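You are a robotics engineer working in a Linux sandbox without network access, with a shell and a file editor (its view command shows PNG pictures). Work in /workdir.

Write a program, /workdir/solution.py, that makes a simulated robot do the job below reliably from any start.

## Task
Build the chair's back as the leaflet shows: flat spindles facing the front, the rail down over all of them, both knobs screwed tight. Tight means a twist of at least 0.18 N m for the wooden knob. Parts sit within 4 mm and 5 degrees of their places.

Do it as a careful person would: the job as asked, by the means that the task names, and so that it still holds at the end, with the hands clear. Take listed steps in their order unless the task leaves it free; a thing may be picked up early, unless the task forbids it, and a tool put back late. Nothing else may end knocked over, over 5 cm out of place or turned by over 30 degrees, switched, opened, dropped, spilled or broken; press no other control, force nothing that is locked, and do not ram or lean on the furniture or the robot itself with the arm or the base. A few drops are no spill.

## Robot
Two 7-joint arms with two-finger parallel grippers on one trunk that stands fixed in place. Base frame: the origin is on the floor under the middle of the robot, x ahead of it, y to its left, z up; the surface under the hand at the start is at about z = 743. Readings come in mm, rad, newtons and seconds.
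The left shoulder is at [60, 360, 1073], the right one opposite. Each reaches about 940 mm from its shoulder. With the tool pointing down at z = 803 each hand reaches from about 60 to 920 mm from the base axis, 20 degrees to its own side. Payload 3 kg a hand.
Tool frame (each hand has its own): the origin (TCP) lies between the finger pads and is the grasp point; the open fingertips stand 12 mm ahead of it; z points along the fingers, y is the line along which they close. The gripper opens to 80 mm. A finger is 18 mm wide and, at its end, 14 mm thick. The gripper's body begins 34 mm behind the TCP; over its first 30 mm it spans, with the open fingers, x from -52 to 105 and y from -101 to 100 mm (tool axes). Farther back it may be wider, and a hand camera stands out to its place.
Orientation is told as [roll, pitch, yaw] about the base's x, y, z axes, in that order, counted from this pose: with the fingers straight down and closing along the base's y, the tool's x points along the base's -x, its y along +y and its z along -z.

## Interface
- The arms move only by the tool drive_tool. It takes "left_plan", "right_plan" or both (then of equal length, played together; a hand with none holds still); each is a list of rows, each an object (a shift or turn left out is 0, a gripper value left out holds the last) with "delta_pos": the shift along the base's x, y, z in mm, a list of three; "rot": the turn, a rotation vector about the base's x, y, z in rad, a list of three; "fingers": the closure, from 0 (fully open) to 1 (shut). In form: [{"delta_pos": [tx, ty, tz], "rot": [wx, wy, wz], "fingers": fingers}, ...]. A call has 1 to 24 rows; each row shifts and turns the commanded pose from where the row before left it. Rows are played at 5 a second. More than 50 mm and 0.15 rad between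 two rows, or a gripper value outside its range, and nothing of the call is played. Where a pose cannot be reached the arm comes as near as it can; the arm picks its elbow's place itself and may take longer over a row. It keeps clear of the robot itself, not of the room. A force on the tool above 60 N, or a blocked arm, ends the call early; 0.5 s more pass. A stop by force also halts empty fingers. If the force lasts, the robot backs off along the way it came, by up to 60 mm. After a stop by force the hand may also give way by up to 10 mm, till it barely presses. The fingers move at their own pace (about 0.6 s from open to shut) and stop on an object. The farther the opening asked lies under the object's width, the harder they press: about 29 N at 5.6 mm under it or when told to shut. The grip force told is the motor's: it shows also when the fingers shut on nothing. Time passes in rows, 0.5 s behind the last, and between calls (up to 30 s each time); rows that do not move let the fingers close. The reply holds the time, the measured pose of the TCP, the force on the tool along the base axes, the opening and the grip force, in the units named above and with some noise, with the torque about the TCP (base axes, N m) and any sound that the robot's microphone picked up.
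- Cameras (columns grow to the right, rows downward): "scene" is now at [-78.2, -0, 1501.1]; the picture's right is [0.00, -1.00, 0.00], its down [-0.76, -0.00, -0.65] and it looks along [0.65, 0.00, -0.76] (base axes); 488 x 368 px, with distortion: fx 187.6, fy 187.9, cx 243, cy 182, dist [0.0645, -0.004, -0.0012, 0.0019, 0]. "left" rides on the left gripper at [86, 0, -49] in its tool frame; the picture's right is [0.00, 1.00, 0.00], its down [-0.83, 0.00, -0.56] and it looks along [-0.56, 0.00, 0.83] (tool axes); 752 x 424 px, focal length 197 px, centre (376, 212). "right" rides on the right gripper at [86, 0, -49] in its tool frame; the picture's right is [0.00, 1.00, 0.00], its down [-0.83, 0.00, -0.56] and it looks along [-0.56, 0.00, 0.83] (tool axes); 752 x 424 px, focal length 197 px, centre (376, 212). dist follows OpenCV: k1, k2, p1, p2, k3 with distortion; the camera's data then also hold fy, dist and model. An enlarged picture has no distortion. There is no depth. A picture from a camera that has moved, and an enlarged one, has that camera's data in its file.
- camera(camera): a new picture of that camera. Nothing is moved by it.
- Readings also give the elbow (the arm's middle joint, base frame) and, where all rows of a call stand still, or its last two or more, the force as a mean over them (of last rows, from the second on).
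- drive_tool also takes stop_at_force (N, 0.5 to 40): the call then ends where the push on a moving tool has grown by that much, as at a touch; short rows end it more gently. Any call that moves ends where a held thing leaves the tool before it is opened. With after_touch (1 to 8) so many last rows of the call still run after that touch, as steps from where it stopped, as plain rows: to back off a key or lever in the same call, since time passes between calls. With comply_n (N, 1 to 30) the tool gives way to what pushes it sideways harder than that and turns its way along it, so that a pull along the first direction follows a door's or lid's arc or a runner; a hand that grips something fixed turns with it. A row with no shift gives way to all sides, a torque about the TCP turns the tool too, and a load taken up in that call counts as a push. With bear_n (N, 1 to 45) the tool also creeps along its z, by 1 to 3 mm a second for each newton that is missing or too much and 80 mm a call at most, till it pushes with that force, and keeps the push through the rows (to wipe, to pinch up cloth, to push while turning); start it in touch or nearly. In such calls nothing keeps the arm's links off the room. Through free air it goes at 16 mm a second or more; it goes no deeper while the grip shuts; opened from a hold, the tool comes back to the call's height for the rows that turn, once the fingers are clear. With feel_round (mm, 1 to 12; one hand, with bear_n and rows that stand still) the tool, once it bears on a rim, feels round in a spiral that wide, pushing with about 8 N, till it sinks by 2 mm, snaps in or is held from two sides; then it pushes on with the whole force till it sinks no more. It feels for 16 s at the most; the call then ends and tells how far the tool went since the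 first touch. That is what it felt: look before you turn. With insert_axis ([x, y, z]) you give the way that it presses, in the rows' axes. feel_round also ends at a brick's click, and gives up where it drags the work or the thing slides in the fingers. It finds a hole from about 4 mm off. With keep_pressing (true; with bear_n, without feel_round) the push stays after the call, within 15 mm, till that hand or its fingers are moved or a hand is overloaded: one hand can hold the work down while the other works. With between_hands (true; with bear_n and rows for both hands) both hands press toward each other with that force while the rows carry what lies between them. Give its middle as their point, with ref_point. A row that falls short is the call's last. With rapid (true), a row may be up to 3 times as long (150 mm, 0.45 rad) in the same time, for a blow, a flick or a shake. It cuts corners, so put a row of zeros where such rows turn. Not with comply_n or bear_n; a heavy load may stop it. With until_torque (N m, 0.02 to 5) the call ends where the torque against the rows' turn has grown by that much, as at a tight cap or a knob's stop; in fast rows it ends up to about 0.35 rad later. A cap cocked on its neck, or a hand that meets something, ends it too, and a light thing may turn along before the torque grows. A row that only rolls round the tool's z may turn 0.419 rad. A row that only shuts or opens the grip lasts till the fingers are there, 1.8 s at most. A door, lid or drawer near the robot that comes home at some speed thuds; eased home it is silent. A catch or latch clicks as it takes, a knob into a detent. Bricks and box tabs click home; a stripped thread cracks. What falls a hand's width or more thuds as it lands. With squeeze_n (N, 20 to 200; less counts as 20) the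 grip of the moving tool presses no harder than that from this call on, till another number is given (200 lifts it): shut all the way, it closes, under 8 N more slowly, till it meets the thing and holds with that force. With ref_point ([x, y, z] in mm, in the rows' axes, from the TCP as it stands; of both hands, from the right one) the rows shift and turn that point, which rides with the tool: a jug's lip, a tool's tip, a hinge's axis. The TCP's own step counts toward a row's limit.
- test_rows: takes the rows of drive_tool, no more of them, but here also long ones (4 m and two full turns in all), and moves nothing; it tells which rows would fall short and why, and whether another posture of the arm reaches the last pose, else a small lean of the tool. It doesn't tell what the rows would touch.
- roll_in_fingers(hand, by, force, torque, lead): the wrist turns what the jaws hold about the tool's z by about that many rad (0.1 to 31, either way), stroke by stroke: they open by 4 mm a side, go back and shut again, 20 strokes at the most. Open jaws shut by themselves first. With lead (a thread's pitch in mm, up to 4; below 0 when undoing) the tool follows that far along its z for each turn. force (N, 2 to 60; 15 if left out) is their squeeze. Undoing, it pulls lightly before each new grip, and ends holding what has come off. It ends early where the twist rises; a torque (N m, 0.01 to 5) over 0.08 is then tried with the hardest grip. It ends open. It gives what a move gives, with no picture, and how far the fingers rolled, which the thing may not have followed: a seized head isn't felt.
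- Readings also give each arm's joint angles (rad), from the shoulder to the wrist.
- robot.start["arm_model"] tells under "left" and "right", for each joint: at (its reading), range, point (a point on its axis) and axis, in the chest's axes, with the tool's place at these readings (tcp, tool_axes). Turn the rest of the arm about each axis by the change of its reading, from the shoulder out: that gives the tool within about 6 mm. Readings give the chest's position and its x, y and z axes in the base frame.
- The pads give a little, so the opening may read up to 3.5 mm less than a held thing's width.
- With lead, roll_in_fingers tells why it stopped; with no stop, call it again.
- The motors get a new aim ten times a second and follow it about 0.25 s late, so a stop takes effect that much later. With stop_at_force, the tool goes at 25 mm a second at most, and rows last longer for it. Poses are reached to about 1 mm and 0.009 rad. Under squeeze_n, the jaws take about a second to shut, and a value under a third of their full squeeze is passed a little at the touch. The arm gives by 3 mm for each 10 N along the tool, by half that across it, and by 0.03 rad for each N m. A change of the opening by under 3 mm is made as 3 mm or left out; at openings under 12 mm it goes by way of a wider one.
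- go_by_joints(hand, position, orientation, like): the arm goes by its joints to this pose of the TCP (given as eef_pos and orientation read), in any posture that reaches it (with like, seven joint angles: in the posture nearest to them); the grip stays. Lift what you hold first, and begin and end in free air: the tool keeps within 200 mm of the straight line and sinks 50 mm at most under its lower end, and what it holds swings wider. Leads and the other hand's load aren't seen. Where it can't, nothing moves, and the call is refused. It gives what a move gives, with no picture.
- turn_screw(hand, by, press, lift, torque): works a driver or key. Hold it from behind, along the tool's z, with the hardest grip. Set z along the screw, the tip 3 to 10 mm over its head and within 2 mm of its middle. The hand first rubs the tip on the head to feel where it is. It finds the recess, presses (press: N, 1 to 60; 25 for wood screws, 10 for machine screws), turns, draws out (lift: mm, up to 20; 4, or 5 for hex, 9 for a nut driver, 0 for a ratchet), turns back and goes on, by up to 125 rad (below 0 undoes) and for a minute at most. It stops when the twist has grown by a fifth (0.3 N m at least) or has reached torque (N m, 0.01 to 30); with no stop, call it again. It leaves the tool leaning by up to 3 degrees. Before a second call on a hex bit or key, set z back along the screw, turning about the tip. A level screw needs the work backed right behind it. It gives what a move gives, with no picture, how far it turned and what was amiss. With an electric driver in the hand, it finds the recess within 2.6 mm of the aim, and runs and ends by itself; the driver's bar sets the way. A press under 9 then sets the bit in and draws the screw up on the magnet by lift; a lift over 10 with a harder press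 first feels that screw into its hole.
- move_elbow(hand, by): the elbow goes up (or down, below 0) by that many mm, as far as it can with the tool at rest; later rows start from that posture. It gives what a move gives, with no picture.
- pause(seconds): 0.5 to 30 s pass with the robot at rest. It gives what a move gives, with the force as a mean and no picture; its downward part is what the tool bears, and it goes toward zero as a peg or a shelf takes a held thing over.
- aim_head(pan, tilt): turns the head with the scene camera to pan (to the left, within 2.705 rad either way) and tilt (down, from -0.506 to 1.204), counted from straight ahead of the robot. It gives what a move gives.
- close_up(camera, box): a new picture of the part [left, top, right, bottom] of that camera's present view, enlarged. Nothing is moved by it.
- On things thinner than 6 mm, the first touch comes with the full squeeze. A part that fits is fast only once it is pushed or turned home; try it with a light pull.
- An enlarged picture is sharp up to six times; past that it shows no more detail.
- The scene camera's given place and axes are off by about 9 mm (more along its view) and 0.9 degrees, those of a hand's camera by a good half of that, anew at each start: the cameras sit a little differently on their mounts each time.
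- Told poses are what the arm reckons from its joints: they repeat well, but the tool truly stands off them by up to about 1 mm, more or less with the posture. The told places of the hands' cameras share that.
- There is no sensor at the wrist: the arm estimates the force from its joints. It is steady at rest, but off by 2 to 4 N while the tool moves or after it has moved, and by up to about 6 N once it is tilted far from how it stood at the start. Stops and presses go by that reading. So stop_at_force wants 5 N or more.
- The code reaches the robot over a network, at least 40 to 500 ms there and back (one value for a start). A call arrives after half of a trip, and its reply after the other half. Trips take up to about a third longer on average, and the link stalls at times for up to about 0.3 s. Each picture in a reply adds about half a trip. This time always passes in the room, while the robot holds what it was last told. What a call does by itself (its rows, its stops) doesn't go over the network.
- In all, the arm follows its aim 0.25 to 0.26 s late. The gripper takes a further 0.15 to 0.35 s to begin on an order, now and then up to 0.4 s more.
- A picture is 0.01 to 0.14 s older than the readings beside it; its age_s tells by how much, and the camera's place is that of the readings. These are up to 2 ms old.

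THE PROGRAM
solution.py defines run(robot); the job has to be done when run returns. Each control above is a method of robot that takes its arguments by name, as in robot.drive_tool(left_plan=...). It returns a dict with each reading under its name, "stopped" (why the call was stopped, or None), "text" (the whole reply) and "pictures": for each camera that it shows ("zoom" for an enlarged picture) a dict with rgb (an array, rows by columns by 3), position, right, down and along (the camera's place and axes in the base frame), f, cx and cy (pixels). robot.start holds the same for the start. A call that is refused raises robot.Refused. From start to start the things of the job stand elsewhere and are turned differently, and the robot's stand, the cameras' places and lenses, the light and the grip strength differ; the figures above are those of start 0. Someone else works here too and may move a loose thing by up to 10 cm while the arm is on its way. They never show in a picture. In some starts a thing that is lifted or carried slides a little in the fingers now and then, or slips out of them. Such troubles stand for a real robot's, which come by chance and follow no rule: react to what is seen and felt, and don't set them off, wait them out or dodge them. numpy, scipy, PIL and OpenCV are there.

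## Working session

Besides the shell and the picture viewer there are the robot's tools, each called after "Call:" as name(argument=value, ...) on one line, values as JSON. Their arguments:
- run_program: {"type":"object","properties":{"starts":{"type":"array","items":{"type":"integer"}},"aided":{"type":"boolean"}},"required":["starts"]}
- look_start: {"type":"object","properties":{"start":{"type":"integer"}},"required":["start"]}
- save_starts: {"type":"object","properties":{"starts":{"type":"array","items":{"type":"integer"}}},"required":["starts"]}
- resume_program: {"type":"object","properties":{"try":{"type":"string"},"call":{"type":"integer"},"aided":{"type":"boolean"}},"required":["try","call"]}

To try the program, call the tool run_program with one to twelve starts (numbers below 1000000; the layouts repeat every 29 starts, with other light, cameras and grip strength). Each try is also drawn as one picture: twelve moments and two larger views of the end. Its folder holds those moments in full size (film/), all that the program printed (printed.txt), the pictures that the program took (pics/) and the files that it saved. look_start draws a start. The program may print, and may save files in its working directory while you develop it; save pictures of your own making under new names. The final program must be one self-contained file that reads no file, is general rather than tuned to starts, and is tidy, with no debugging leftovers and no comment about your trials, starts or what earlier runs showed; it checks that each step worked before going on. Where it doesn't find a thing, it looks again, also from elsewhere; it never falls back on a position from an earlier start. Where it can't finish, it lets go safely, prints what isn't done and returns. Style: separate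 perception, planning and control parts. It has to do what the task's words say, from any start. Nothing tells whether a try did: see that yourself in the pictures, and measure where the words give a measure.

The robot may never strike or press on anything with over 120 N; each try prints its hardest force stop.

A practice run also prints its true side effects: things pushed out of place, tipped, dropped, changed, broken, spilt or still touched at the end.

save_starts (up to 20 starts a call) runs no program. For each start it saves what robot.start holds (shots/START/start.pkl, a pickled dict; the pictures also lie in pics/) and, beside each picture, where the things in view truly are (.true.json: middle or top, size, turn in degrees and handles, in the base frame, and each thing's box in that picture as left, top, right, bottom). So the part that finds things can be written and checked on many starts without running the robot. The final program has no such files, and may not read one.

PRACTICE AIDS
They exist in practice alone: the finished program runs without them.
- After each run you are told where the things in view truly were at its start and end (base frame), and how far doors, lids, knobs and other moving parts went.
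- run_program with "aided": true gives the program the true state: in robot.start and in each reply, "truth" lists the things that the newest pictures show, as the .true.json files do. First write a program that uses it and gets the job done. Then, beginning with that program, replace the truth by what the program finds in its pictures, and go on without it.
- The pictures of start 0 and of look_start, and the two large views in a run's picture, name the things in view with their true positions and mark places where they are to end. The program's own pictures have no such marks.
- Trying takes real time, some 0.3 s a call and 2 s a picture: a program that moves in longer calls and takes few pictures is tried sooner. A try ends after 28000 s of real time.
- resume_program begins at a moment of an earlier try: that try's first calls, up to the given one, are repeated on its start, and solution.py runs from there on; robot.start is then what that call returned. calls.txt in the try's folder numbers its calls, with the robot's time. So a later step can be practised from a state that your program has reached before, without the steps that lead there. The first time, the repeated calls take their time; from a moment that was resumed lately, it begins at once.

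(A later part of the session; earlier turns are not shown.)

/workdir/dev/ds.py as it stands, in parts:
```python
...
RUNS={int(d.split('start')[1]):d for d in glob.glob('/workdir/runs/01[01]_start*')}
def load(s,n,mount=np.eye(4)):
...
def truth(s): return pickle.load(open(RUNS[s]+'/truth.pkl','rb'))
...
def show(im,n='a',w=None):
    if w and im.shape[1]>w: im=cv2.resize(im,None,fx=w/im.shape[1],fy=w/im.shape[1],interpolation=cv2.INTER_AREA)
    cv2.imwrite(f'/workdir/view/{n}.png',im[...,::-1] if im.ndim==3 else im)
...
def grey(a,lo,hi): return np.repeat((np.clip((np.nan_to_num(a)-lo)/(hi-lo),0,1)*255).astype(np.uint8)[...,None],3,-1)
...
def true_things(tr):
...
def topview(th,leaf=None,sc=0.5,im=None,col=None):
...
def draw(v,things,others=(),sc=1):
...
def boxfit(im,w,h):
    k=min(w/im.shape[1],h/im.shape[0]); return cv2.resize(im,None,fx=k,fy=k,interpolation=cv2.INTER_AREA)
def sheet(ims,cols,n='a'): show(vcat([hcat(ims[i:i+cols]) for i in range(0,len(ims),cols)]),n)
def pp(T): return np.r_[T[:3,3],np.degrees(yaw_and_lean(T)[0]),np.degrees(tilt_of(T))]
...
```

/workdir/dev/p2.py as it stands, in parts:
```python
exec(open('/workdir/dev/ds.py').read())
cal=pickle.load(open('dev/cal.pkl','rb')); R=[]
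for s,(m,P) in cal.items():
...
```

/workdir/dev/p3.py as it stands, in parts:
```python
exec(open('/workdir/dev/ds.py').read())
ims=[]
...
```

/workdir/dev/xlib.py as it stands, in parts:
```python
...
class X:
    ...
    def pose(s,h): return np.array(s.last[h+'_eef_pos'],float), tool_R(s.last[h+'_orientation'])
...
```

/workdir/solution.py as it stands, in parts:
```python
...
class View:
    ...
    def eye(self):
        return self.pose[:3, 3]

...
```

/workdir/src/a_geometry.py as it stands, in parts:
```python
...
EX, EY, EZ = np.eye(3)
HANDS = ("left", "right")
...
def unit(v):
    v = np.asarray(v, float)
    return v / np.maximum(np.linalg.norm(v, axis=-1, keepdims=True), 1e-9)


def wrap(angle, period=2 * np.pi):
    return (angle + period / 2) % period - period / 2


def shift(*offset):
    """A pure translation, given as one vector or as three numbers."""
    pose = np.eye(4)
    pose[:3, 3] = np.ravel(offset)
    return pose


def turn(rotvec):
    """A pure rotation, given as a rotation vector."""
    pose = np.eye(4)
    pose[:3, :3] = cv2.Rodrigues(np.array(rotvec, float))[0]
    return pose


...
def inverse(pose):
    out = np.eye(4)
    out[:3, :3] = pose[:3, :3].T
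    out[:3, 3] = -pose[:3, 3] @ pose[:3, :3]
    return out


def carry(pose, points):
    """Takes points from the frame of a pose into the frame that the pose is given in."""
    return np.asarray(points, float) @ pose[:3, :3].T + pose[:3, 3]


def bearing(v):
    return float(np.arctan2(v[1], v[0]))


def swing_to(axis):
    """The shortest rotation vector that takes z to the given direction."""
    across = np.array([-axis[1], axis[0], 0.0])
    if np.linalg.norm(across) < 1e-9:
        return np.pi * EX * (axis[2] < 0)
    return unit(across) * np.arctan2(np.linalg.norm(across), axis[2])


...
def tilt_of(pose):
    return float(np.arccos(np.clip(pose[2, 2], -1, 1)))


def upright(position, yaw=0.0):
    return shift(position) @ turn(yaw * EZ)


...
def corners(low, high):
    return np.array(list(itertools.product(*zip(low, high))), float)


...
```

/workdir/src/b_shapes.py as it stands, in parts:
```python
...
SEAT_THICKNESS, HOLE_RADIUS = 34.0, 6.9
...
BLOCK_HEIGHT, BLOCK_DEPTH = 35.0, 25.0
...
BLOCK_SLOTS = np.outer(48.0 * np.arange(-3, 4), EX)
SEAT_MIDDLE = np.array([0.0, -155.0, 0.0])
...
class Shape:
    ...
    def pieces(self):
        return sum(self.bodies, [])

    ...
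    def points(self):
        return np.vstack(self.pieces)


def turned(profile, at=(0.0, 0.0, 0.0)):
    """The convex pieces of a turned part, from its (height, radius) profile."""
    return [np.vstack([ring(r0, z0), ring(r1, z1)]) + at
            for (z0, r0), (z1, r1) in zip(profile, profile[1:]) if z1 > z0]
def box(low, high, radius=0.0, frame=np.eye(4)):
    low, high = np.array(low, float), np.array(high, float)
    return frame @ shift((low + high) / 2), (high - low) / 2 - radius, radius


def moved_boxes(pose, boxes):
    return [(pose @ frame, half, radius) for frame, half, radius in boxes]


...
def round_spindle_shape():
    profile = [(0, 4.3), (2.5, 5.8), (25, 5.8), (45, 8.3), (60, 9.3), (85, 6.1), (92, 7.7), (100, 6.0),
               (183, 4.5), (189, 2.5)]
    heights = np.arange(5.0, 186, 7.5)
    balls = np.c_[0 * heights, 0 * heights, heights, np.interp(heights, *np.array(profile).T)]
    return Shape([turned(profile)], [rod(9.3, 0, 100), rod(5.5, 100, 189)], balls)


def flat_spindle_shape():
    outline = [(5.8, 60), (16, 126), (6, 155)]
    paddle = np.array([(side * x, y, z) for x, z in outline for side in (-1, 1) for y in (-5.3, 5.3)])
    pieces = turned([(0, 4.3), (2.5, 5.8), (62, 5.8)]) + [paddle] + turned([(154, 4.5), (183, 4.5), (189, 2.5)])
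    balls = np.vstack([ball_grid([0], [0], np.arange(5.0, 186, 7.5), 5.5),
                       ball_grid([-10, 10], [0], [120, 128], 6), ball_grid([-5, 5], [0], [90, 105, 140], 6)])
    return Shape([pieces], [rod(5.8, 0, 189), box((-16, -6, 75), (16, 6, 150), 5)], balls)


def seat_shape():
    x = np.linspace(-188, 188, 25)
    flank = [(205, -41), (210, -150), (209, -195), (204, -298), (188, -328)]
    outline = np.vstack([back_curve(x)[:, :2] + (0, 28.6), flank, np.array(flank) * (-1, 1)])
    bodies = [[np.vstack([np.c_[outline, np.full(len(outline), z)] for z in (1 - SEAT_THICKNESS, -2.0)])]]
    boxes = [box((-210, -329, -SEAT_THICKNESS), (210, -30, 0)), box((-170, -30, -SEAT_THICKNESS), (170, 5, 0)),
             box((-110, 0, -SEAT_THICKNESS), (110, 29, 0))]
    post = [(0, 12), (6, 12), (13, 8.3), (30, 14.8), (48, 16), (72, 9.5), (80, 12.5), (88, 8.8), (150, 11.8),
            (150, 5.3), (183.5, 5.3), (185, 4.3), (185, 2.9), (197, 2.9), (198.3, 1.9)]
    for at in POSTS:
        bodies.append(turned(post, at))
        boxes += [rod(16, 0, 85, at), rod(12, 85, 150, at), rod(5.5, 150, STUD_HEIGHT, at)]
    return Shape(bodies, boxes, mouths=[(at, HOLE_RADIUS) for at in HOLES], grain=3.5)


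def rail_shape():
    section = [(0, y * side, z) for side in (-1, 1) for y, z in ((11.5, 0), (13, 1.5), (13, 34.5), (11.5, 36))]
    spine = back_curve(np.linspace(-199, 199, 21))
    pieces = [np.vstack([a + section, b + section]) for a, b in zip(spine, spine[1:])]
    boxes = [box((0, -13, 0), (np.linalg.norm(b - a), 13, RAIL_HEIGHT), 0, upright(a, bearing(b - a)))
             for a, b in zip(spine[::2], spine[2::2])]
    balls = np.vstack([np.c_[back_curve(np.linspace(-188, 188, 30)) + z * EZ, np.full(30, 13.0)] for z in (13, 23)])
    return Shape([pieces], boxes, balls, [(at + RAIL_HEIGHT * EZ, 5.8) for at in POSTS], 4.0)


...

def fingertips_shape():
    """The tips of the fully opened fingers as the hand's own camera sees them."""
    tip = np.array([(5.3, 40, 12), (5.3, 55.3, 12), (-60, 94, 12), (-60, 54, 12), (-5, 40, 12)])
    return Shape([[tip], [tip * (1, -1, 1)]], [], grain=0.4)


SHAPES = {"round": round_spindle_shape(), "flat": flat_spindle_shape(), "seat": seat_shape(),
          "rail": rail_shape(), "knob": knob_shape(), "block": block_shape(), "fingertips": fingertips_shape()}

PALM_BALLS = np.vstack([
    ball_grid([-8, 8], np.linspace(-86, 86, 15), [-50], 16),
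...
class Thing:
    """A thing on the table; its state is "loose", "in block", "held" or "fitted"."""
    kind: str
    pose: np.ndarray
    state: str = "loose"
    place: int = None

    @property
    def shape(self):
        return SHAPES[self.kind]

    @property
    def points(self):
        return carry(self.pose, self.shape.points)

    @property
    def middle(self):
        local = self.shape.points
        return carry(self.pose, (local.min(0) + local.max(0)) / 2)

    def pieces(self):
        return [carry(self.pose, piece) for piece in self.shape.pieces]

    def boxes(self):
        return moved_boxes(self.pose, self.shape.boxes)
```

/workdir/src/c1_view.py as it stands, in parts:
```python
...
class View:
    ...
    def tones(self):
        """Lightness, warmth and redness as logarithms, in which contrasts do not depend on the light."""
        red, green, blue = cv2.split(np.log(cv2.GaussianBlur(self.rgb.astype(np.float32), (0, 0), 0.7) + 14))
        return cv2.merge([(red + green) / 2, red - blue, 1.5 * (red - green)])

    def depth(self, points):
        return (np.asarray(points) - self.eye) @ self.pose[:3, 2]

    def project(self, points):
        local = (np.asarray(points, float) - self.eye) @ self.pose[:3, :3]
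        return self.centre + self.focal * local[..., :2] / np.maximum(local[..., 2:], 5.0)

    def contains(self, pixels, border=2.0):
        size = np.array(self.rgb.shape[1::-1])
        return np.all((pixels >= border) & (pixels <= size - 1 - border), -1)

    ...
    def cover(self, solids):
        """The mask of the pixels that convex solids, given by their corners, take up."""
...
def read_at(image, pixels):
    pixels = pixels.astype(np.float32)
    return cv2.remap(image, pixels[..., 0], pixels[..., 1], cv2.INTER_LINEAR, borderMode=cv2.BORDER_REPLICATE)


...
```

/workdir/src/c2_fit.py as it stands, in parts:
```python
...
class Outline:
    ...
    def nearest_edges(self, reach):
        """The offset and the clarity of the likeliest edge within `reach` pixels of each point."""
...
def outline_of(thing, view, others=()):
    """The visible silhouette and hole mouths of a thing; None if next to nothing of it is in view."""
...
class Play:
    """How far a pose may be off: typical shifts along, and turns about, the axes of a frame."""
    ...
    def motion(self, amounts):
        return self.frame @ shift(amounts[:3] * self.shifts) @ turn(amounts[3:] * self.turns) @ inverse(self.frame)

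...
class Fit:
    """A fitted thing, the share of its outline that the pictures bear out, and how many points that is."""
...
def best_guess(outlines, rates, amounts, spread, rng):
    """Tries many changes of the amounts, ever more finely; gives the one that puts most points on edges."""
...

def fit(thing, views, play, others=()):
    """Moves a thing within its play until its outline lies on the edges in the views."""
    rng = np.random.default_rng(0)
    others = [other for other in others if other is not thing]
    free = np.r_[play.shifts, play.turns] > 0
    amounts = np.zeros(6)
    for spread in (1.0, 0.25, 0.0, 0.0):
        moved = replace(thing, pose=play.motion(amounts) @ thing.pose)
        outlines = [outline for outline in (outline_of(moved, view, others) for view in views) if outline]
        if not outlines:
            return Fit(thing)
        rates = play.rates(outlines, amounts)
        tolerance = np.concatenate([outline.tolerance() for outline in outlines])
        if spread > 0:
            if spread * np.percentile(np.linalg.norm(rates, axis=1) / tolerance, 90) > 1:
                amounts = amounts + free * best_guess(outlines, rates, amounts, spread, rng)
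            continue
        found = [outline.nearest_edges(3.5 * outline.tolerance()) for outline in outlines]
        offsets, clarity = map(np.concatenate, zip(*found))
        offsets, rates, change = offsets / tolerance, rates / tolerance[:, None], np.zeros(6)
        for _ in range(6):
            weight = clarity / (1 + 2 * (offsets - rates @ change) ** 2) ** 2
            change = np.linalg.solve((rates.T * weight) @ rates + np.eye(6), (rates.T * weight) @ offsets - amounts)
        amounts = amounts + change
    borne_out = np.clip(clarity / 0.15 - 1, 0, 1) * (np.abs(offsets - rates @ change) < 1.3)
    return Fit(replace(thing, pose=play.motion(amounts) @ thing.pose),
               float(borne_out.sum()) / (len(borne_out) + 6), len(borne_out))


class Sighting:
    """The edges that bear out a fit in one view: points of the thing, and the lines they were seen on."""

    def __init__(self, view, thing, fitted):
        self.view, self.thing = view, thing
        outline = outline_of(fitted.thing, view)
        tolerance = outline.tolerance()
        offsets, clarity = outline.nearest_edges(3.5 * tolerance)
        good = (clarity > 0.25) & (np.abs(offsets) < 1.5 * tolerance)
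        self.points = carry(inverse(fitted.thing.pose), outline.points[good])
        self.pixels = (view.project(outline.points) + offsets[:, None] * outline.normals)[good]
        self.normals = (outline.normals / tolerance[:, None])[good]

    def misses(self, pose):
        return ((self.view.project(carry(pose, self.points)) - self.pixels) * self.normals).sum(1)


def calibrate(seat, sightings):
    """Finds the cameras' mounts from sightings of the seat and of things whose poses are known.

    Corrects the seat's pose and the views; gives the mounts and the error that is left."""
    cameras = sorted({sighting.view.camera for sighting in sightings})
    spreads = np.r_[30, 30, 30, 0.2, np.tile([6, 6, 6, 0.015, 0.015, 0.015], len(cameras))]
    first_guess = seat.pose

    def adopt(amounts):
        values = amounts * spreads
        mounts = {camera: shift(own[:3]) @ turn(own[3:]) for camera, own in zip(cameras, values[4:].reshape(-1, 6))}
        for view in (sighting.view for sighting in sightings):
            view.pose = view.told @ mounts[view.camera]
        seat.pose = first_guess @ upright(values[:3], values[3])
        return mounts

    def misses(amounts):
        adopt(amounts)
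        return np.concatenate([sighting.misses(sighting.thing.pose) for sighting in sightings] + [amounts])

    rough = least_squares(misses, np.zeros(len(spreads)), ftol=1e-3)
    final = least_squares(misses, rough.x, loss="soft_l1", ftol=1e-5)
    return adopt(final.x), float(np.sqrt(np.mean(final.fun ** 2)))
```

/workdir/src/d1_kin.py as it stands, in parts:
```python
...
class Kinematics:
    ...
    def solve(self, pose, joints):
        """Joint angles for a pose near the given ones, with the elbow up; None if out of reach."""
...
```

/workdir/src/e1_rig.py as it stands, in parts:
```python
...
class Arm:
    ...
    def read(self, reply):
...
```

```bash
cd /workdir && python3 - <<'EOF'
p='src/b_shapes.py'; s=open(p).read()
a=s.index("def fingertips_shape"); b=s.index("SHAPES = {"); s=s[:a]+s[b:]
s=s.replace(', "fingertips": fingertips_shape()}','}')
open(p,'w').write(s)
p='src/c2_fit.py'; s=open(p).read()
s=s.replace("def __init__(self, view, thing, fitted):\n        self.view, self.thing = view, thing","def __init__(self, view, fitted):\n        self.view = view")
s=s.replace("from sightings of the seat and of things whose poses are known.","from sightings of the seat.").replace("sighting.misses(sighting.thing.pose)","sighting.misses(seat.pose)")
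open(p,'w').write(s)
EOF
cat > dev/p1.py <<'EOF'
exec(open('/workdir/dev/ds.py').read())
cal={}
for s in sorted(RUNS):
    th,_=true_things(truth(s)); seat=[t for t in th if t.kind=='seat'][0]; P0=seat.pose
    vs=[load(s,n) for n in ['s_scene','s_left','s_right']+[f'c_{h}{i}' for h in HANDS for i in range(6)]]
    m,r=calibrate(seat,[Sighting(v,fit(seat,[v],Play(seat.pose,(9,9,7),(.012,.012,.02)))) for v in vs]); cal[s]=(m,seat.pose); print(round(r,2),end=' ')
pickle.dump(cal,open('dev/cal.pkl','wb'))
EOF
python3 dev/p1.py; cat > dev/p4.py <<'EOF'
exec(open('/workdir/dev/ds.py').read())
cal=pickle.load(open('dev/cal.pkl','rb')); rng=np.random.default_rng(1); R={}; ims=[]
for n in ('sp0','sp1','lying','knob0','knob1','rail'):
  out=[]
  for s,(m,P) in cal.items():
    if (n=='sp0' and s in(24,31,41,62)) or (n[0]=='k' and s in(31,41,62,80)): continue
    th,_=true_things(truth(s)); K=lambda k,st=None:[t for t in th if t.kind==k and st in(None,t.state)]
    K('seat')[0].pose=P
    if n=='lying' and not K('flat','loose'): continue
    v=load(s,n,m)
    t={'sp0':lambda:K('round')[0],'sp1':lambda:K('flat','in block')[-1],'lying':lambda:K('flat','loose')[0],'knob0':lambda:K('knob')[0],'knob1':lambda:K('knob')[1],'rail':lambda:K('rail')[0]}[n]()
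    t.pose=shift(0,0,1.5)@t.pose; ot=[o for o in th if o is not t]
    if n[0]=='s': pl=Play(t.pose,(2.5,2.5,.7),(.015,.015,.2*(n=='sp1')))
    elif n=='lying': pl=Play(t.pose@shift(0,0,94),(4,1,4),(.01,.06,.1))
    else: pl=Play(t.pose,(5,5,.7),(0,0,.02*(n=='rail')))
    if n=='lying':
        t=max([fit(replace(t,pose=t.pose@shift(0,0,94.5)@turn(a*EY)@shift(0,0,-94.5)),[v],pl,ot) for a in (0,np.pi)],key=lambda f:f.match).thing
    t0=time.time(); fs=[fit(replace(t,pose=pl.motion(rng.uniform(-1.4,1.4,6))@t.pose),[v],pl,ot) for _ in range(6)]; dt=(time.time()-t0)/6
    f=max(fs,key=lambda f:f.match); dev=max(np.abs(g.thing.points-f.thing.points).max() for g in fs)
    out.append('%d:%.2f/%.2f/%.1f'%(s,f.match,min(g.match for g in fs),dev))
    o=outline_of(f.thing,v,ot)
    if o is None: continue
    k=v.focal/v.depth(o.points); off,cl=o.nearest_edges(np.maximum(2*k,3)); R.setdefault(t.kind+('L' if n=='lying' else ''),[]).append(np.c_[carry(inverse(f.thing.pose),o.points),off/k][cl>.25])
    if s in (36,64) and n!='rail': ims.append(boxfit(draw(v,[f.thing],ot),380,460))
  print(n,round(dt,2),*out)
sheet(ims,5)
for kd,r in R.items():
    x,y,z,e=np.vstack(r).T; b=2 if kd=='knob' else 7
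    print(kd,' '.join('%d:%.1f'%(a,np.median(e[(z>=a)&(z<a+b)])) for a in range(0,190,b) if ((z>=a)&(z<a+b)).sum()>6))
EOF
python3 dev/p4.py
```

```text
0.61 0.68 0.53 0.61 0.61 0.62 0.71 0.64 0.79 0.75 0.7 0.64 0.61 0.57 sp0 0.03 9:0.80/0.78/1.1 15:0.78/0.72/1.4 30:0.82/0.78/1.0 36:0.79/0.73/2.1 45:0.81/0.74/1.4 48:0.82/0.59/3.1 52:0.83/0.79/1.4 64:0.82/0.79/1.8 80:0.83/0.68/4.3 97:0.76/0.70/1.2
sp1 0.02 9:0.81/0.54/8.6 15:0.77/0.73/4.0 24:0.87/0.75/2.5 30:0.83/0.77/4.6 31:0.84/0.60/8.2 36:0.79/0.72/4.1 41:0.74/0.69/6.6 45:0.86/0.67/8.0 48:0.86/0.57/5.7 52:0.85/0.71/4.5 62:0.85/0.66/7.2 64:0.85/0.74/6.5 80:0.80/0.70/4.9 97:0.87/0.71/6.8
lying 0.03 9:0.77/0.73/2.4 24:0.16/0.12/10.9 31:0.88/0.75/2.4 36:0.92/0.76/2.7 41:0.89/0.83/3.3 52:0.80/0.57/7.3 62:0.91/0.85/3.3 64:0.91/0.88/2.5 80:0.94/0.79/3.1 97:0.89/0.84/3.1
knob0 0.03 9:0.96/0.95/0.3 15:0.96/0.96/0.1 24:0.97/0.96/0.3 30:0.97/0.97/0.2 36:0.97/0.97/0.1 45:0.97/0.96/0.3 48:0.97/0.97/0.2 52:0.97/0.96/0.4 64:0.97/0.96/0.4 97:0.97/0.96/0.4
knob1 0.03 9:0.89/0.87/0.3 15:0.93/0.86/0.9 24:0.95/0.83/1.2 30:0.88/0.85/0.4 36:0.95/0.91/0.9 45:0.91/0.81/0.9 48:0.94/0.88/1.4 52:0.91/0.83/1.3 64:0.95/0.83/0.8 97:0.94/0.83/1.3
rail 0.04 9:0.87/0.84/1.0 15:0.90/0.89/0.5 24:0.91/0.88/0.9 30:0.86/0.84/1.4 31:0.89/0.87/1.1 36:0.92/0.87/1.8 41:0.92/0.81/9.8 45:0.92/0.81/2.2 48:0.92/0.91/0.7 52:0.90/0.80/5.7 62:0.92/0.86/0.9 64:0.89/0.85/0.6 80:0.91/0.84/8.7 97:0.91/0.88/1.2
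round 0:-0.7 7:0.1 14:0.3 21:0.4 28:0.1 35:-0.1 42:-0.0 49:0.0 56:0.1 63:0.2 70:-0.0 77:-0.1 91:0.2 98:-0.3 105:-0.3 112:-0.3 119:-0.3 126:-0.3 133:-0.3 140:-0.3 147:-0.3 154:-0.3 161:-0.3 168:-0.1 175:0.0 182:0.0 189:-0.4
flat 0:0.1 7:0.3 14:0.3 21:0.3 28:0.4 35:0.1 42:0.0 49:0.1 56:0.1 63:-0.0 70:0.0 77:-0.1 84:-0.1 91:-0.0 98:-0.0 105:-0.0 112:-0.0 119:-0.0 126:0.1 133:0.0 140:-0.0 147:-0.1 154:-0.1 161:0.0 168:0.0 175:0.0 182:-0.0 189:-0.4
flatL 0:-0.0 7:-0.1 14:-0.1 21:-0.1 28:-0.1 35:0.0 42:0.0 49:0.1 56:0.1 63:-0.5 70:-0.5 77:-0.5 84:-0.4 91:-0.4 98:-0.3 105:-0.3 112:-0.2 119:-0.2 126:0.2 133:-0.1 140:-0.5 147:-0.7 154:-0.0 161:-0.1 168:-0.1 175:-0.1 182:0.0
knob 0:0.1 2:0.1 12:-0.1 14:0.1 16:0.0 18:-0.0 20:-0.0 22:0.1 24:0.2 26:0.3 28:0.0
rail 0:0.3 7:0.7 14:0.8 21:0.4 28:0.1 35:-0.2
```

View /workdir/view/a.png

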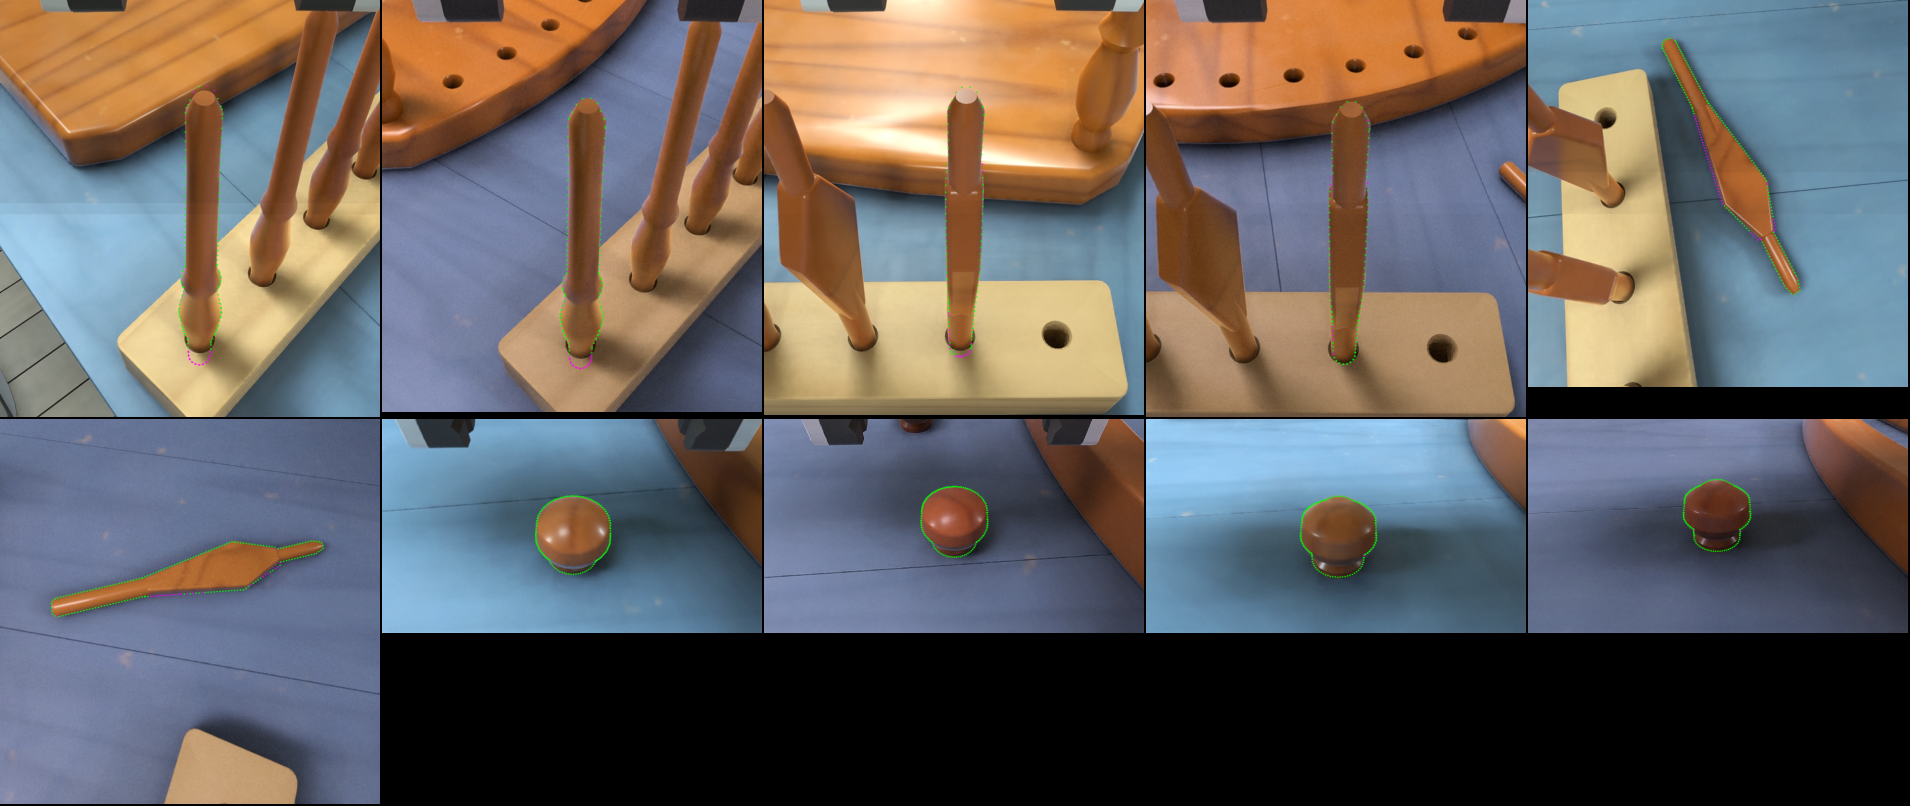

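```bash
cd /workdir && python3 - <<'EOF'
p='src/b_shapes.py'; s=open(p).read()
s=s.replace("(92, 7.7), (100, 6.0),\n               (183, 4.5), (189, 2.5)]","(92, 7.8), (100, 5.7),\n               (165, 4.5), (183, 4.5), (188.7, 2.3)]")
s=s.replace("outline = [(5.8, 60), (16, 126), (6, 155)]\n    paddle = np.array([(side * x, y, z) for x, z in outline for side in (-1, 1) for y in (-5.3, 5.3)])",
"outline = [(5.8, 60), (16.2, 126), (6, 154.5)]\n    paddle = np.array([(side * (x - inset), y, z) for x, z in outline for side in (-1, 1)\n                       for inset, y in ((1, -5.3), (0, -4.3), (0, 4.3), (1, 5.3))])").replace("(183, 4.5), (189, 2.5)])","(183, 4.5), (188.7, 2.3)])")
s=s.replace("((11.5, 0), (13, 1.5), (13, 34.5), (11.5, 36))","((12, 0), (13, 1), (13, 34.5), (11.3, 36))").replace("np.linspace(-199, 199, 21)","np.linspace(-199.5, 199.5, 21)")
open(p,'w').write(s)
p='src/c2_fit.py'; s=open(p).read()
a=s.index("def fit("); b=s.index("class Sighting")
s=s[:a]+'''def settle(thing, views, play, others, amounts, rng):
    """One search from the given amounts of play: coarse guesses first, then robust least squares."""
    free = np.r_[play.shifts, play.turns] > 0
    amounts = amounts * free
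    for spread in (1.0, 0.3, 0, 0, 0, 0, 0):
        moved = replace(thing, pose=play.motion(amounts) @ thing.pose)
        outlines = [outline for outline in (outline_of(moved, view, others) for view in views) if outline]
        if not outlines:
            return Fit(thing)
        rates = play.rates(outlines, amounts)
        tolerance = np.concatenate([outline.tolerance() for outline in outlines])
        if spread > 0:
            if spread * np.percentile(np.linalg.norm(rates, axis=1) / tolerance, 90) > 1:
                amounts = amounts + free * best_guess(outlines, rates, amounts, spread, rng)
            continue
        found = [outline.nearest_edges(3.5 * outline.tolerance()) for outline in outlines]
        offsets, clarity = map(np.concatenate, zip(*found))
        offsets, rates, change = offsets / tolerance, rates / tolerance[:, None], np.zeros(6)
        for _ in range(6):
            weight = clarity / (1 + (offsets - rates @ change) ** 2) ** 2
            change = np.linalg.solve((rates.T * weight) @ rates + np.eye(6), (rates.T * weight) @ offsets - amounts)
        amounts = amounts + change
        if np.abs(rates @ change).max() < 0.2:
            break
    borne_out = np.clip(clarity / 0.15 - 1, 0, 1) / (1 + ((offsets - rates @ change) / 1.3) ** 4)
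    return Fit(replace(thing, pose=play.motion(amounts) @ thing.pose),
               float(borne_out.sum()) / (len(borne_out) + 6), len(borne_out))


def fit(thing, views, play, others=(), tries=4):
    """Moves a thing within its play until its outline lies on the edges in the views."""
    rng = np.random.default_rng(0)
    others = [other for other in others if other is not thing]
    starts = [np.zeros(6)] + [sign * start for start in rng.uniform(0.5, 1.0, (tries, 6)) * rng.choice([-1, 1], (tries, 6))
                              for sign in (1, -1)]
    return best(settle(thing, views, play, others, start, rng) for start in starts[:tries])


def best(fits):
    return max(fits, key=lambda one: one.match)


'''+s[b:]
open(p,'w').write(s)
EOF
python3 dev/p4.py | head -6; python3 - <<'EOF'
exec(open('/workdir/dev/ds.py').read())
cal=pickle.load(open('dev/cal.pkl','rb')); ims=[]
for s,(m,P) in cal.items():
    out=[]
    for n in ('s_scene','s_left','s_right'):
        v=load(s,n,m); X,Y=np.meshgrid(np.arange(400,800,5),np.arange(-450,450,5)); px=v.project(np.stack([X,Y,0*X+743],-1)); u=read_at(v.tones,px)[...,1][v.contains(px)]
        out+=[*np.percentile(u[u<.05],[50,95]),*np.percentile(u[u>.15],[5,50])]
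        if s in(24,30,45,36) : ims.append(boxfit(cv2.applyColorMap(grey(v.tones[...,1],-.8,.8),cv2.COLORMAP_TURBO)[...,::-1][::(1 if n=='s_scene' else -1),::(1 if n=='s_scene' else -1)],500,270))
    print(s,np.array(out))
sheet(ims,3)
EOF
```

```text
sp0 0.12 9:0.79/0.79/0.9 15:0.81/0.81/0.9 30:0.81/0.81/0.6 36:0.81/0.80/1.5 45:0.81/0.80/1.1 48:0.81/0.80/0.9 52:0.81/0.81/1.2 64:0.81/0.80/0.7 80:0.83/0.82/0.8 97:0.81/0.80/0.5
sp1 0.11 9:0.81/0.72/4.7 15:0.84/0.75/5.9 24:0.85/0.83/1.0 30:0.86/0.83/4.5 31:0.82/0.74/7.3 36:0.86/0.75/6.0 41:0.85/0.73/7.7 45:0.85/0.82/3.9 48:0.84/0.80/4.2 52:0.85/0.79/4.7 62:0.83/0.74/6.4 64:0.84/0.74/5.6 80:0.84/0.75/6.1 97:0.87/0.76/6.5
lying 0.19 9:0.83/0.81/1.2 24:0.18/0.14/18.1 31:0.78/0.73/3.8 36:0.83/0.78/3.0 41:0.89/0.87/3.1 52:0.94/0.94/2.0 62:0.93/0.90/3.6 64:0.90/0.88/3.5 80:0.95/0.90/4.5 97:0.89/0.85/2.8
knob0 0.11 9:0.95/0.95/0.2 15:0.95/0.95/0.1 24:0.95/0.94/0.3 30:0.95/0.95/0.1 36:0.95/0.95/0.1 45:0.95/0.95/0.2 48:0.96/0.95/0.2 52:0.95/0.95/0.2 64:0.95/0.95/0.4 97:0.95/0.95/0.3
knob1 0.11 9:0.88/0.87/0.2 15:0.87/0.85/0.7 24:0.91/0.87/0.6 30:0.87/0.86/0.5 36:0.90/0.89/0.4 45:0.88/0.87/0.4 48:0.90/0.88/0.6 52:0.88/0.84/1.2 64:0.90/0.88/0.5 97:0.90/0.85/1.2
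rail 0.14 9:0.86/0.85/0.7 15:0.89/0.88/0.4 24:0.88/0.88/1.2 30:0.89/0.88/1.2 31:0.88/0.87/0.8 36:0.90/0.89/1.5 41:0.89/0.88/0.9 45:0.90/0.88/1.6 48:0.90/0.89/0.7 52:0.90/0.89/1.3 62:0.88/0.87/0.5 64:0.88/0.88/0.3 80:0.89/0.87/1.0 97:0.92/0.92/0.7
9 [-0.4  -0.22  0.36  0.7  -0.39 -0.29  0.35  0.71 -0.4  -0.19  0.35  0.63]
15 [-0.26 -0.19  0.43  0.87 -0.25 -0.22  0.47  0.9  -0.28 -0.22  0.43  0.79]
24 [-0.24 -0.13  0.42  0.87 -0.18 -0.15  0.52  0.94 -0.19 -0.15  0.35  0.88]
30 [-0.39 -0.26  0.53  1.03 -0.43 -0.33  0.56  0.99 -0.35 -0.26  0.61  0.98]
31 [-0.39 -0.01  0.4   0.76 -0.39 -0.01  0.42  0.77 -0.37 -0.05  0.36  0.7 ]
36 [-0.49 -0.14  0.34  0.95 -0.45 -0.15  0.33  0.98 -0.39 -0.21  0.45  1.  ]
41 [-0.29 -0.16  0.46  0.85 -0.32 -0.26  0.41  0.8  -0.32 -0.21  0.28  0.71]
45 [-0.25 -0.18  0.51  1.31 -0.34 -0.28  0.61  1.25 -0.29 -0.21  0.53  1.18]
48 [-0.48 -0.38  0.48  1.2  -0.42 -0.34  0.59  1.32 -0.43 -0.37  0.48  1.13]
52 [-0.37 -0.25  0.46  0.74 -0.12 -0.07  0.42  0.95 -0.38 -0.29  0.42  0.64]
62 [-0.3  -0.19  0.47  0.97 -0.29 -0.23  0.51  0.99 -0.26 -0.18  0.55  0.92]
64 [-0.32 -0.18  0.47  1.2  -0.3  -0.22  0.47  1.22 -0.32 -0.25  0.48  1.13]
80 [-0.37 -0.17  0.42  0.9  -0.36 -0.24  0.39  0.9  -0.31 -0.24  0.49  0.89]
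97 [-0.21 -0.13  0.46  0.97 -0.29 -0.19  0.48  0.91 -0.19 -0.12  0.5   0.91]
```

View /workdir/view/a.png

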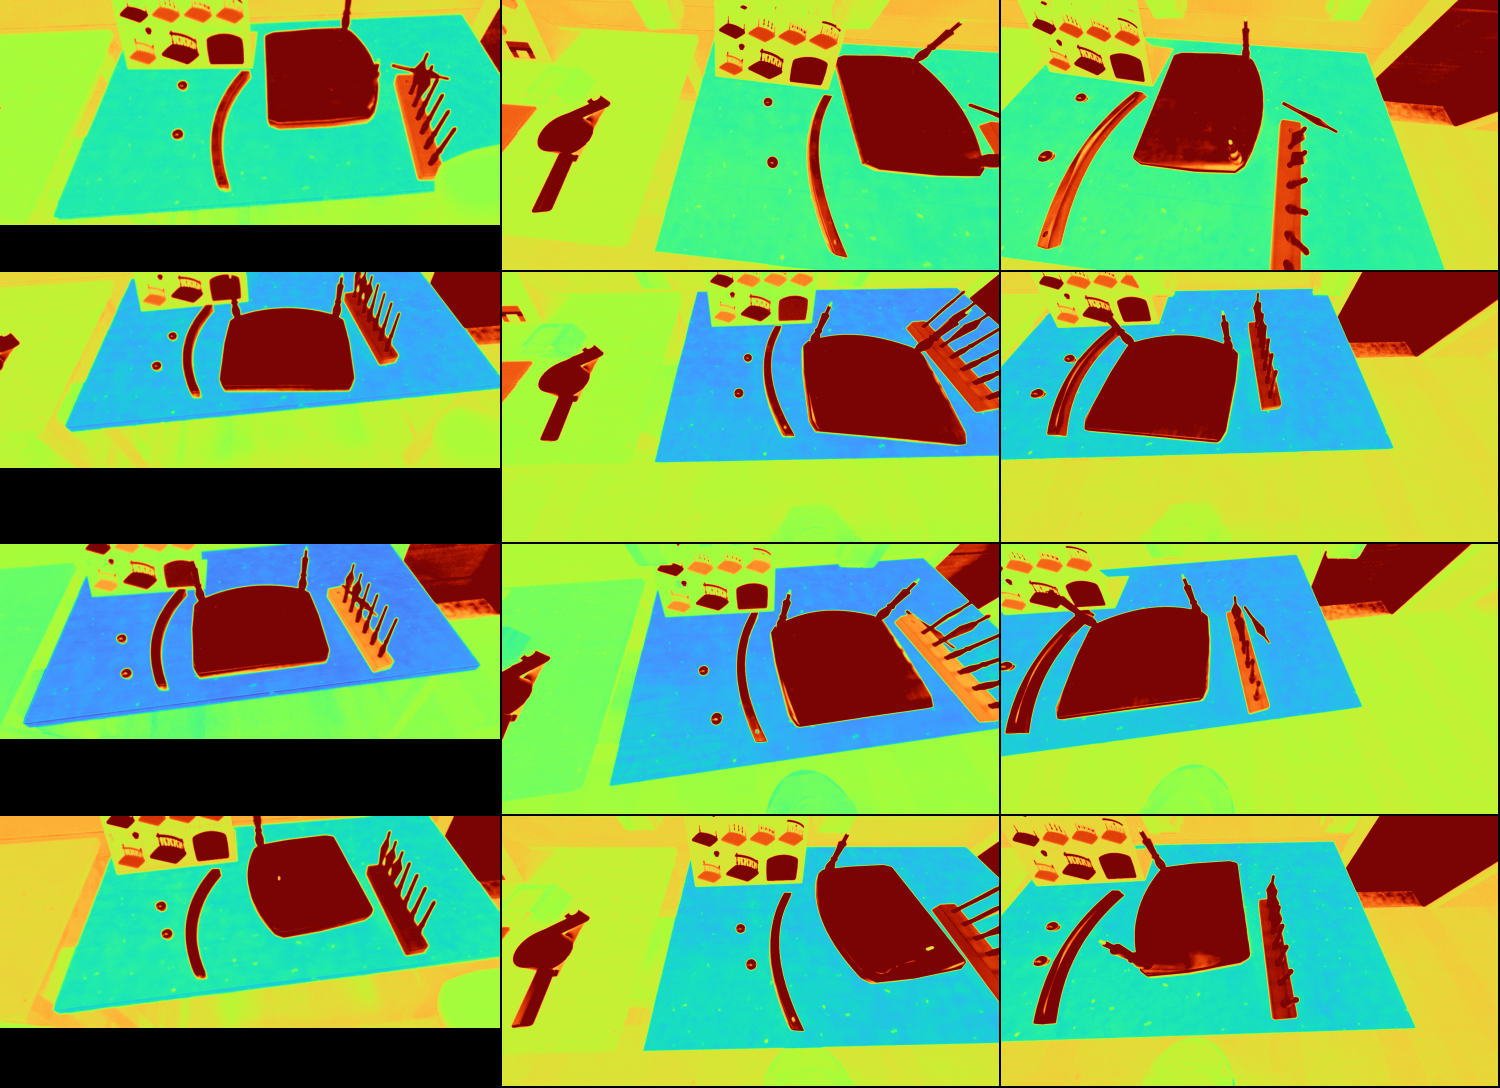

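```bash
cd /workdir && python3 - <<'EOF'
p='src/b_shapes.py'; s=open(p).read()
s=s.replace('''PALM_BALLS = np''','''# The ways in which each kind can rest on a level top, as the direction in its own frame that points up.
WAYS_UP = {"seat": [EZ], "block": [EZ], "rail": [EZ, EY, -EY, -EZ],
           "knob": [EZ, unit((0, 1, 0.32)), unit((0, 1, -0.12)), unit((0, 1, -1.34)), -EZ],
           "round": [unit((0, 1, -0.039))], "flat": [EY, unit((1, 0, 0.084))]}


def resting(kind, up, spot, yaw):
    """The pose of a thing that rests on a level top with its middle above `spot`."""
    attitude = turn(yaw * EZ) @ turn(-swing_to(up))
    middle = carry(attitude, SHAPES[kind].middle)
    return shift(np.asarray(spot) - (*middle[:2], carry(attitude, SHAPES[kind].points)[:, 2].min())) @ attitude


PALM_BALLS = np''')
s=s.replace('''        return np.vstack(self.pieces)
''','''        return np.vstack(self.pieces)

    @cached_property
    def middle(self):
        return (self.points.min(0) + self.points.max(0)) / 2
''')
s=s.replace('''        local = self.shape.points
        return carry(self.pose, (local.min(0) + local.max(0)) / 2)''','''        return carry(self.pose, self.shape.middle)''')
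s=s.replace("(1 - SEAT_THICKNESS, -2.0)","(0.5 - SEAT_THICKNESS, -2.0)")
s=s.replace('''def moved_boxes''','''def box_corners(frame, half, radius):
    return carry(frame, corners(-half - radius, half + radius))


def moved_boxes''')
open(p,'w').write(s)
EOF
cat > src/c3_survey.py <<'EOF'
class Chart:
    """A level plane over the working area, as a grid, and what the views show at each of its cells."""

    LOW, HIGH = np.array([100.0, -850.0]), np.array([1200.0, 900.0])

    def __init__(self, views, height, step, known=()):
        self.step = step
        xs, ys = (np.arange(low, high, step) for low, high in zip(self.LOW, self.HIGH))
        self.points = np.stack(np.meshgrid(xs, ys, [height], indexing="ij"), -1)[:, :, 0]
        ahead = np.all(np.abs(self.points[..., :2] - (600, 0)) < (220, 520), -1)
        self.seen, self.table, self.foreign = np.zeros((3, len(xs), len(ys)), bool)
        for view in views:
            pixels = view.project(self.points)
            solids = [box_corners(*blind) for blind in view.blinds] + [p for thing in known for p in thing.pieces()]
            inside = view.contains(pixels) & (view.depth(self.points) > 50)
            seen = inside & (read_at(cv2.dilate(view.cover(solids), np.ones((5, 5), np.uint8)), pixels) == 0)
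            if not (seen & ahead).any():
                continue
            warmth = read_at(view.tones, pixels)[..., 1]
            cold = np.percentile(warmth[seen & ahead], 20)
            self.seen |= seen
            self.table |= seen & (warmth < cold + max(0.17, -0.6 * cold))
            self.foreign |= seen & (warmth < max(cold + 0.42, 0.18))
        self.wood = self.seen & ~self.foreign

    def table_top(self):
        """The cells within the table's outer border."""
        labels, _ = ndimage.label(ndimage.binary_opening(self.table, iterations=int(15 / self.step) + 1))
        sizes = np.bincount(labels.ravel()) * self.step ** 2
        cells = np.argwhere((labels > 0) & (sizes[labels] > 150 ** 2))[:, ::-1].astype(np.int32)
        top = np.zeros(self.table.shape, np.uint8)
        return cv2.fillConvexPoly(top, cv2.convexHull(cells), 1) > 0 if len(cells) else top > 0

    def footprint(self, thing, size):
        """The cells that a thing covers, on a square patch around the origin."""
        mask = np.zeros((2 * size + 1, 2 * size + 1), np.uint8)
        for piece in thing.pieces():
            cells = np.rint((piece[:, 1::-1] / self.step + size) * 16).astype(np.int32)
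            cv2.fillConvexPoly(mask, cv2.convexHull(cells), 1, shift=4)
        return mask > 0


def spans_and_yaws(kind, up, step):
    """How far a resting thing reaches from its middle, how high it is, and the yaws worth trying."""
    points = carry(resting(kind, up, np.zeros(3), 0.0), np.vstack(SHAPES[kind].bodies[0]))
    radius = np.linalg.norm(points[:, :2], axis=1).max()
    if kind == "knob" and abs(up[2]) > 0.99:
        return radius, points[:, 2].max(), [0.0]
    return radius, points[:, 2].max(), np.arange(0, np.pi if kind == "block" else 2 * np.pi, 2.5 * step / radius)


def peaks(scores, count, distance):
    """The indices (yaw, row, column) of the best scores that differ clearly in place or yaw."""
    found = []
    for _ in range(count):
        k, i, j = np.unravel_index(np.argmax(scores), scores.shape)
        if scores[k, i, j] <= 0:
            break
        found.append((k, i, j))
        alike = np.arange(k - len(scores) // 8, k + len(scores) // 8 + 1) % len(scores)
        scores[alike, max(0, i - distance):i + distance + 1, max(0, j - distance):j + distance + 1] = 0
    return found


def guesses_on_table(kind, up, views, table, known):
    """Poses at which a kind of thing would cover wood-coloured cells with bare table around them."""
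    step = {"seat": 10.0, "block": 6.0, "rail": 5.0}.get(kind, 3.0)
    radius, height, yaws = spans_and_yaws(kind, up, step)
    chart = Chart(views, table + 0.6 * height, step, known)
    gap = 0.4 * height + step
    size = int((radius + gap) / step) + 4
    within = np.pad(np.where(chart.wood, 1, -1.0 * chart.seen), size).astype(np.float32)
    around = np.pad(np.where(chart.table, 1, 0.5 - chart.seen), size).astype(np.float32)
    scores = []
    for yaw in yaws:
        body = chart.footprint(Thing(kind, resting(kind, up, np.zeros(3), yaw)), size)
        border = np.abs(ndimage.distance_transform_edt(~body) - gap / step - 1.5) < 1.5
        scores.append(sum(cv2.matchTemplate(values, (mask / mask.sum()).astype(np.float32), cv2.TM_CCORR)
                          for values, mask in ((within, body), (around, border))) - 0.9)
    return [resting(kind, up, (*chart.points[i, j, :2], table), yaws[k])
            for k, i, j in peaks(np.array(scores), 4, int(max(20, radius / 3) / step))]


def play_of(thing, slack):
    """The ways in which a thing that is not held may differ from its pose, if that is off by about `slack` mm."""
    if thing.kind in ("round", "flat") and thing.state != "loose":
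        return Play(thing.pose @ shift(12 * EZ), (slack, slack, 0.8), (0.02, 0.02, 0.2 * (thing.kind == "flat")))
    length = np.ptp(thing.shape.points, axis=0).max()
    spins = thing.kind != "knob" or 0.2 < tilt_of(thing.pose) < 3
    return Play(shift(thing.middle), (slack, slack, 0.6), (0, 0, spins * 1.6 * slack / length))


def find(kind, views, table, known):
    """The thing of a kind that lies on the table and is none of the known ones; None if there is none."""
    fits = []
    for up in WAYS_UP[kind]:
        guesses = [Thing(kind, pose) for pose in guesses_on_table(kind, up, views, table, known)]
        fits += [fit(guess, views, play_of(guess, 5.0), known, 3) for guess in guesses]
        if fits and best(fits).match > 0.8 and kind != "flat":
            break
    return best(fits).thing if fits and best(fits).match > 0.55 else None


def find_seat(views, table):
    """The seat, roughly, in views whose cameras need not be calibrated; None if it does not show."""
    guesses = [Thing("seat", pose) for pose in guesses_on_table("seat", EZ, views, table, [])]
    fits = [fit(guess, views[:1], Play(guess.pose @ shift(SEAT_MIDDLE), (12, 12, 8), (0.01, 0.01, 0.06)), tries=3)
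            for guess in guesses]
    if not fits or best(fits).match < 0.5:
        return None
    pose = best(fits).thing.pose
    return Thing("seat", upright(pose[:3, 3], bearing(pose[:3, 0])))


def find_in_block(block, views, known):
    """The spindles that stand in the block's slots."""
    spindles = []
    for place, slot in enumerate(BLOCK_SLOTS):
        foot = block.pose @ shift(slot - BLOCK_DEPTH * EZ)
        guesses = [Thing("round", foot, "in block", place)]
        guesses += [Thing("flat", foot @ turn(yaw * EZ), "in block", place) for yaw in np.arange(6) * np.pi / 6]
        found = best(fit(guess, views, play_of(guess, 1.0), known, 1) for guess in guesses)
        DBG.append(found.match)
        if found.match > 0.5:
            spindles.append(found.thing)
    return spindles


def find_clutter(views, table, known):
    """Boxes over whatever else stands on the table, such as the leaflet; they are lower near its border."""
    chart = Chart(views, table, 10.0, known)
    taken = ndimage.binary_opening(chart.table_top() & chart.seen & ~chart.table, np.ones((7, 7)))
    inland = ndimage.distance_transform_edt(~chart.table) * chart.step
    boxes = []
    for inset, height in ((0, 70), (25, 150), (55, 280)):
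        labels, _ = ndimage.label((taken & (inland > inset))[:, ::3], [[0, 1, 0]] * 3)
        for rows, columns in ndimage.find_objects(labels):
            first, last = chart.points[[rows.start, rows.stop - 1], 3 * columns.start]
            boxes.append(box(first - (2, 15, 0), last + (2, 15, height)))
    return boxes


EOF
cat > dev/p5.py <<'EOF'
exec(open('/workdir/dev/ds.py').read())
cal=pickle.load(open('dev/cal.pkl','rb')); ims=[]
for s,(m,P) in cal.items():
    DBG=[]
    t0=time.time(); s0=find_seat([load(s,n) for n in ('s_scene','s_left','s_right')],743); T=[time.time()-t0]
    vs=[load(s,n,m) for n in ('s_scene','s_left','s_right')]; known=[Thing('seat',P)]; tz=P[2,3]-34
    for k in ('block','rail','knob','knob','flat'):
        t0=time.time(); t=find(k,vs,tz,known); T.append(time.time()-t0)
        if t: known.append(t)
        if t and k=='block': t0=time.time(); known+=find_in_block(t,vs,known); T.append(time.time()-t0)
    cl=find_clutter(vs,tz,known)
    th,leaf=true_things(truth(s)); er=[]
    for t in th:
        c=[k for k in known if k.kind==t.kind]; k=min(c,key=lambda k:np.linalg.norm(k.middle-t.middle),default=None)
        er.append(t.kind[0]+('%.0f'%np.linalg.norm(k.middle-t.middle) if k else '-')+('(%.0f)'%np.degrees(wrap(bearing(k.pose[:3,0])-bearing(t.pose[:3,0]),np.pi)) if k and t.kind=='flat' and t.state!='loose' else ''))
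    print(s,pp(inverse(P)@s0.pose)[:4].round(),len(known),*er,np.array(DBG),round(sum(T),1))
    im=topview(known,leaf,.33)
    for b in cl:
        c=box_corners(*b); cv2.rectangle(im,*[(int((700-p[1])*.33),int((1150-p[0])*.33)) for p in (c[0],c[-1])],(255,int(280-2*b[1][2]),0),1)
    ims.append(im)
print(np.array(T)); sheet(ims,4)
EOF
python3 dev/p5.py
```

```text
9 [10.  3. -4.  0.] 12 s2 r1 f1(9) r1 f2(4) r1 f1 r1 r2 k3 k3 [0.2  0.74 0.78 0.83 0.8  0.79 0.76] 12.2
15 [-10.  -6.  -8.   0.] 12 s3 r2 f1(39) r1 f1(-64) r2 f2(15) r47 r3 k3 k2 [0.74 0.58 0.69 0.78 0.76 0.79 0.86] 15.0
24 [  9. -10.   9.   0.] 12 s2 r2 f2(4) r2 f2(6) r2 f2 r1 r1 k1 k1 [0.23 0.7  0.79 0.84 0.85 0.81 0.81] 23.5
30 [ -2. -10.  -9.   1.] 12 s2 r3 f2(8) r3 f3(3) r3 f4(6) r2 r1 k1 k2 [0.78 0.83 0.87 0.88 0.81 0.72 0.84] 13.2
31 [ 7. -4. -5.  0.] 12 s3 r1 f2(5) r2 f1(14) r2 f142 r3 r2 k2 k3 [0.86 0.85 0.86 0.82 0.8  0.79 0.17] 14.4
36 [ 9. -8.  3.  0.] 12 s1 r1 f1(8) r1 f1(22) r0 f1 r0 r0 k1 k1 [0.81 0.79 0.74 0.72 0.74 0.74 0.15] 14.3
41 [ 2.  8. -3.  0.] 12 s2 r0 f1(46) r1 f1(19) r1 f1 r1 r3 k1 k2 [0.91 0.91 0.88 0.85 0.74 0.8  0.16] 16.2
45 [-10.  -1.   3.  -0.] 12 s2 r1 f2(12) r1 f1(4) r1 f1(-3) r2 r0 k1 k1 [0.82 0.84 0.83 0.84 0.79 0.77 0.83] 12.7
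48 [-9. 20. -7. -1.] 13 s2 r0 f1(7) r1 f2(5) r1 f1(18) r1 r2 k2 k2 [0.74 0.74 0.74 0.87 0.86 0.83 0.84] 20.5
52 [ -3. -10.  -5.   0.] 12 s2 r1 f2(-16) r1 f2(-84) r2 f2 r2 r16 k2 k2 [0.16 0.77 0.79 0.86 0.85 0.85 0.86] 16.6
62 [-11.   5.   1.   0.] 12 s3 r3 f4(-7) r4 f3(51) r3 f12 r3 r20 k3 k4 [0.24 0.69 0.77 0.82 0.86 0.86 0.81] 17.3
64 [-12.   6.  -0.  -0.] 12 s2 r2 f1(2) r1 f1(4) r1 f2 r1 r2 k2 k1 [0.18 0.78 0.71 0.79 0.79 0.81 0.81] 16.5
80 [-9.  8. -1.  0.] 12 s2 r2 f1(7) r2 f2(5) r1 f2 r1 r1 k1 k1 [0.86 0.86 0.82 0.81 0.82 0.86 0.1 ] 15.5
97 [ 8. 33.  3. -0.] 12 s2 r1 f1(9) r1 f1(4) r1 f1 r1 r1 k2 k2 [0.82 0.8  0.81 0.82 0.74 0.72 0.19] 15.3
[1.4  1.11 4.05 2.31 1.27 1.16 3.97]
```

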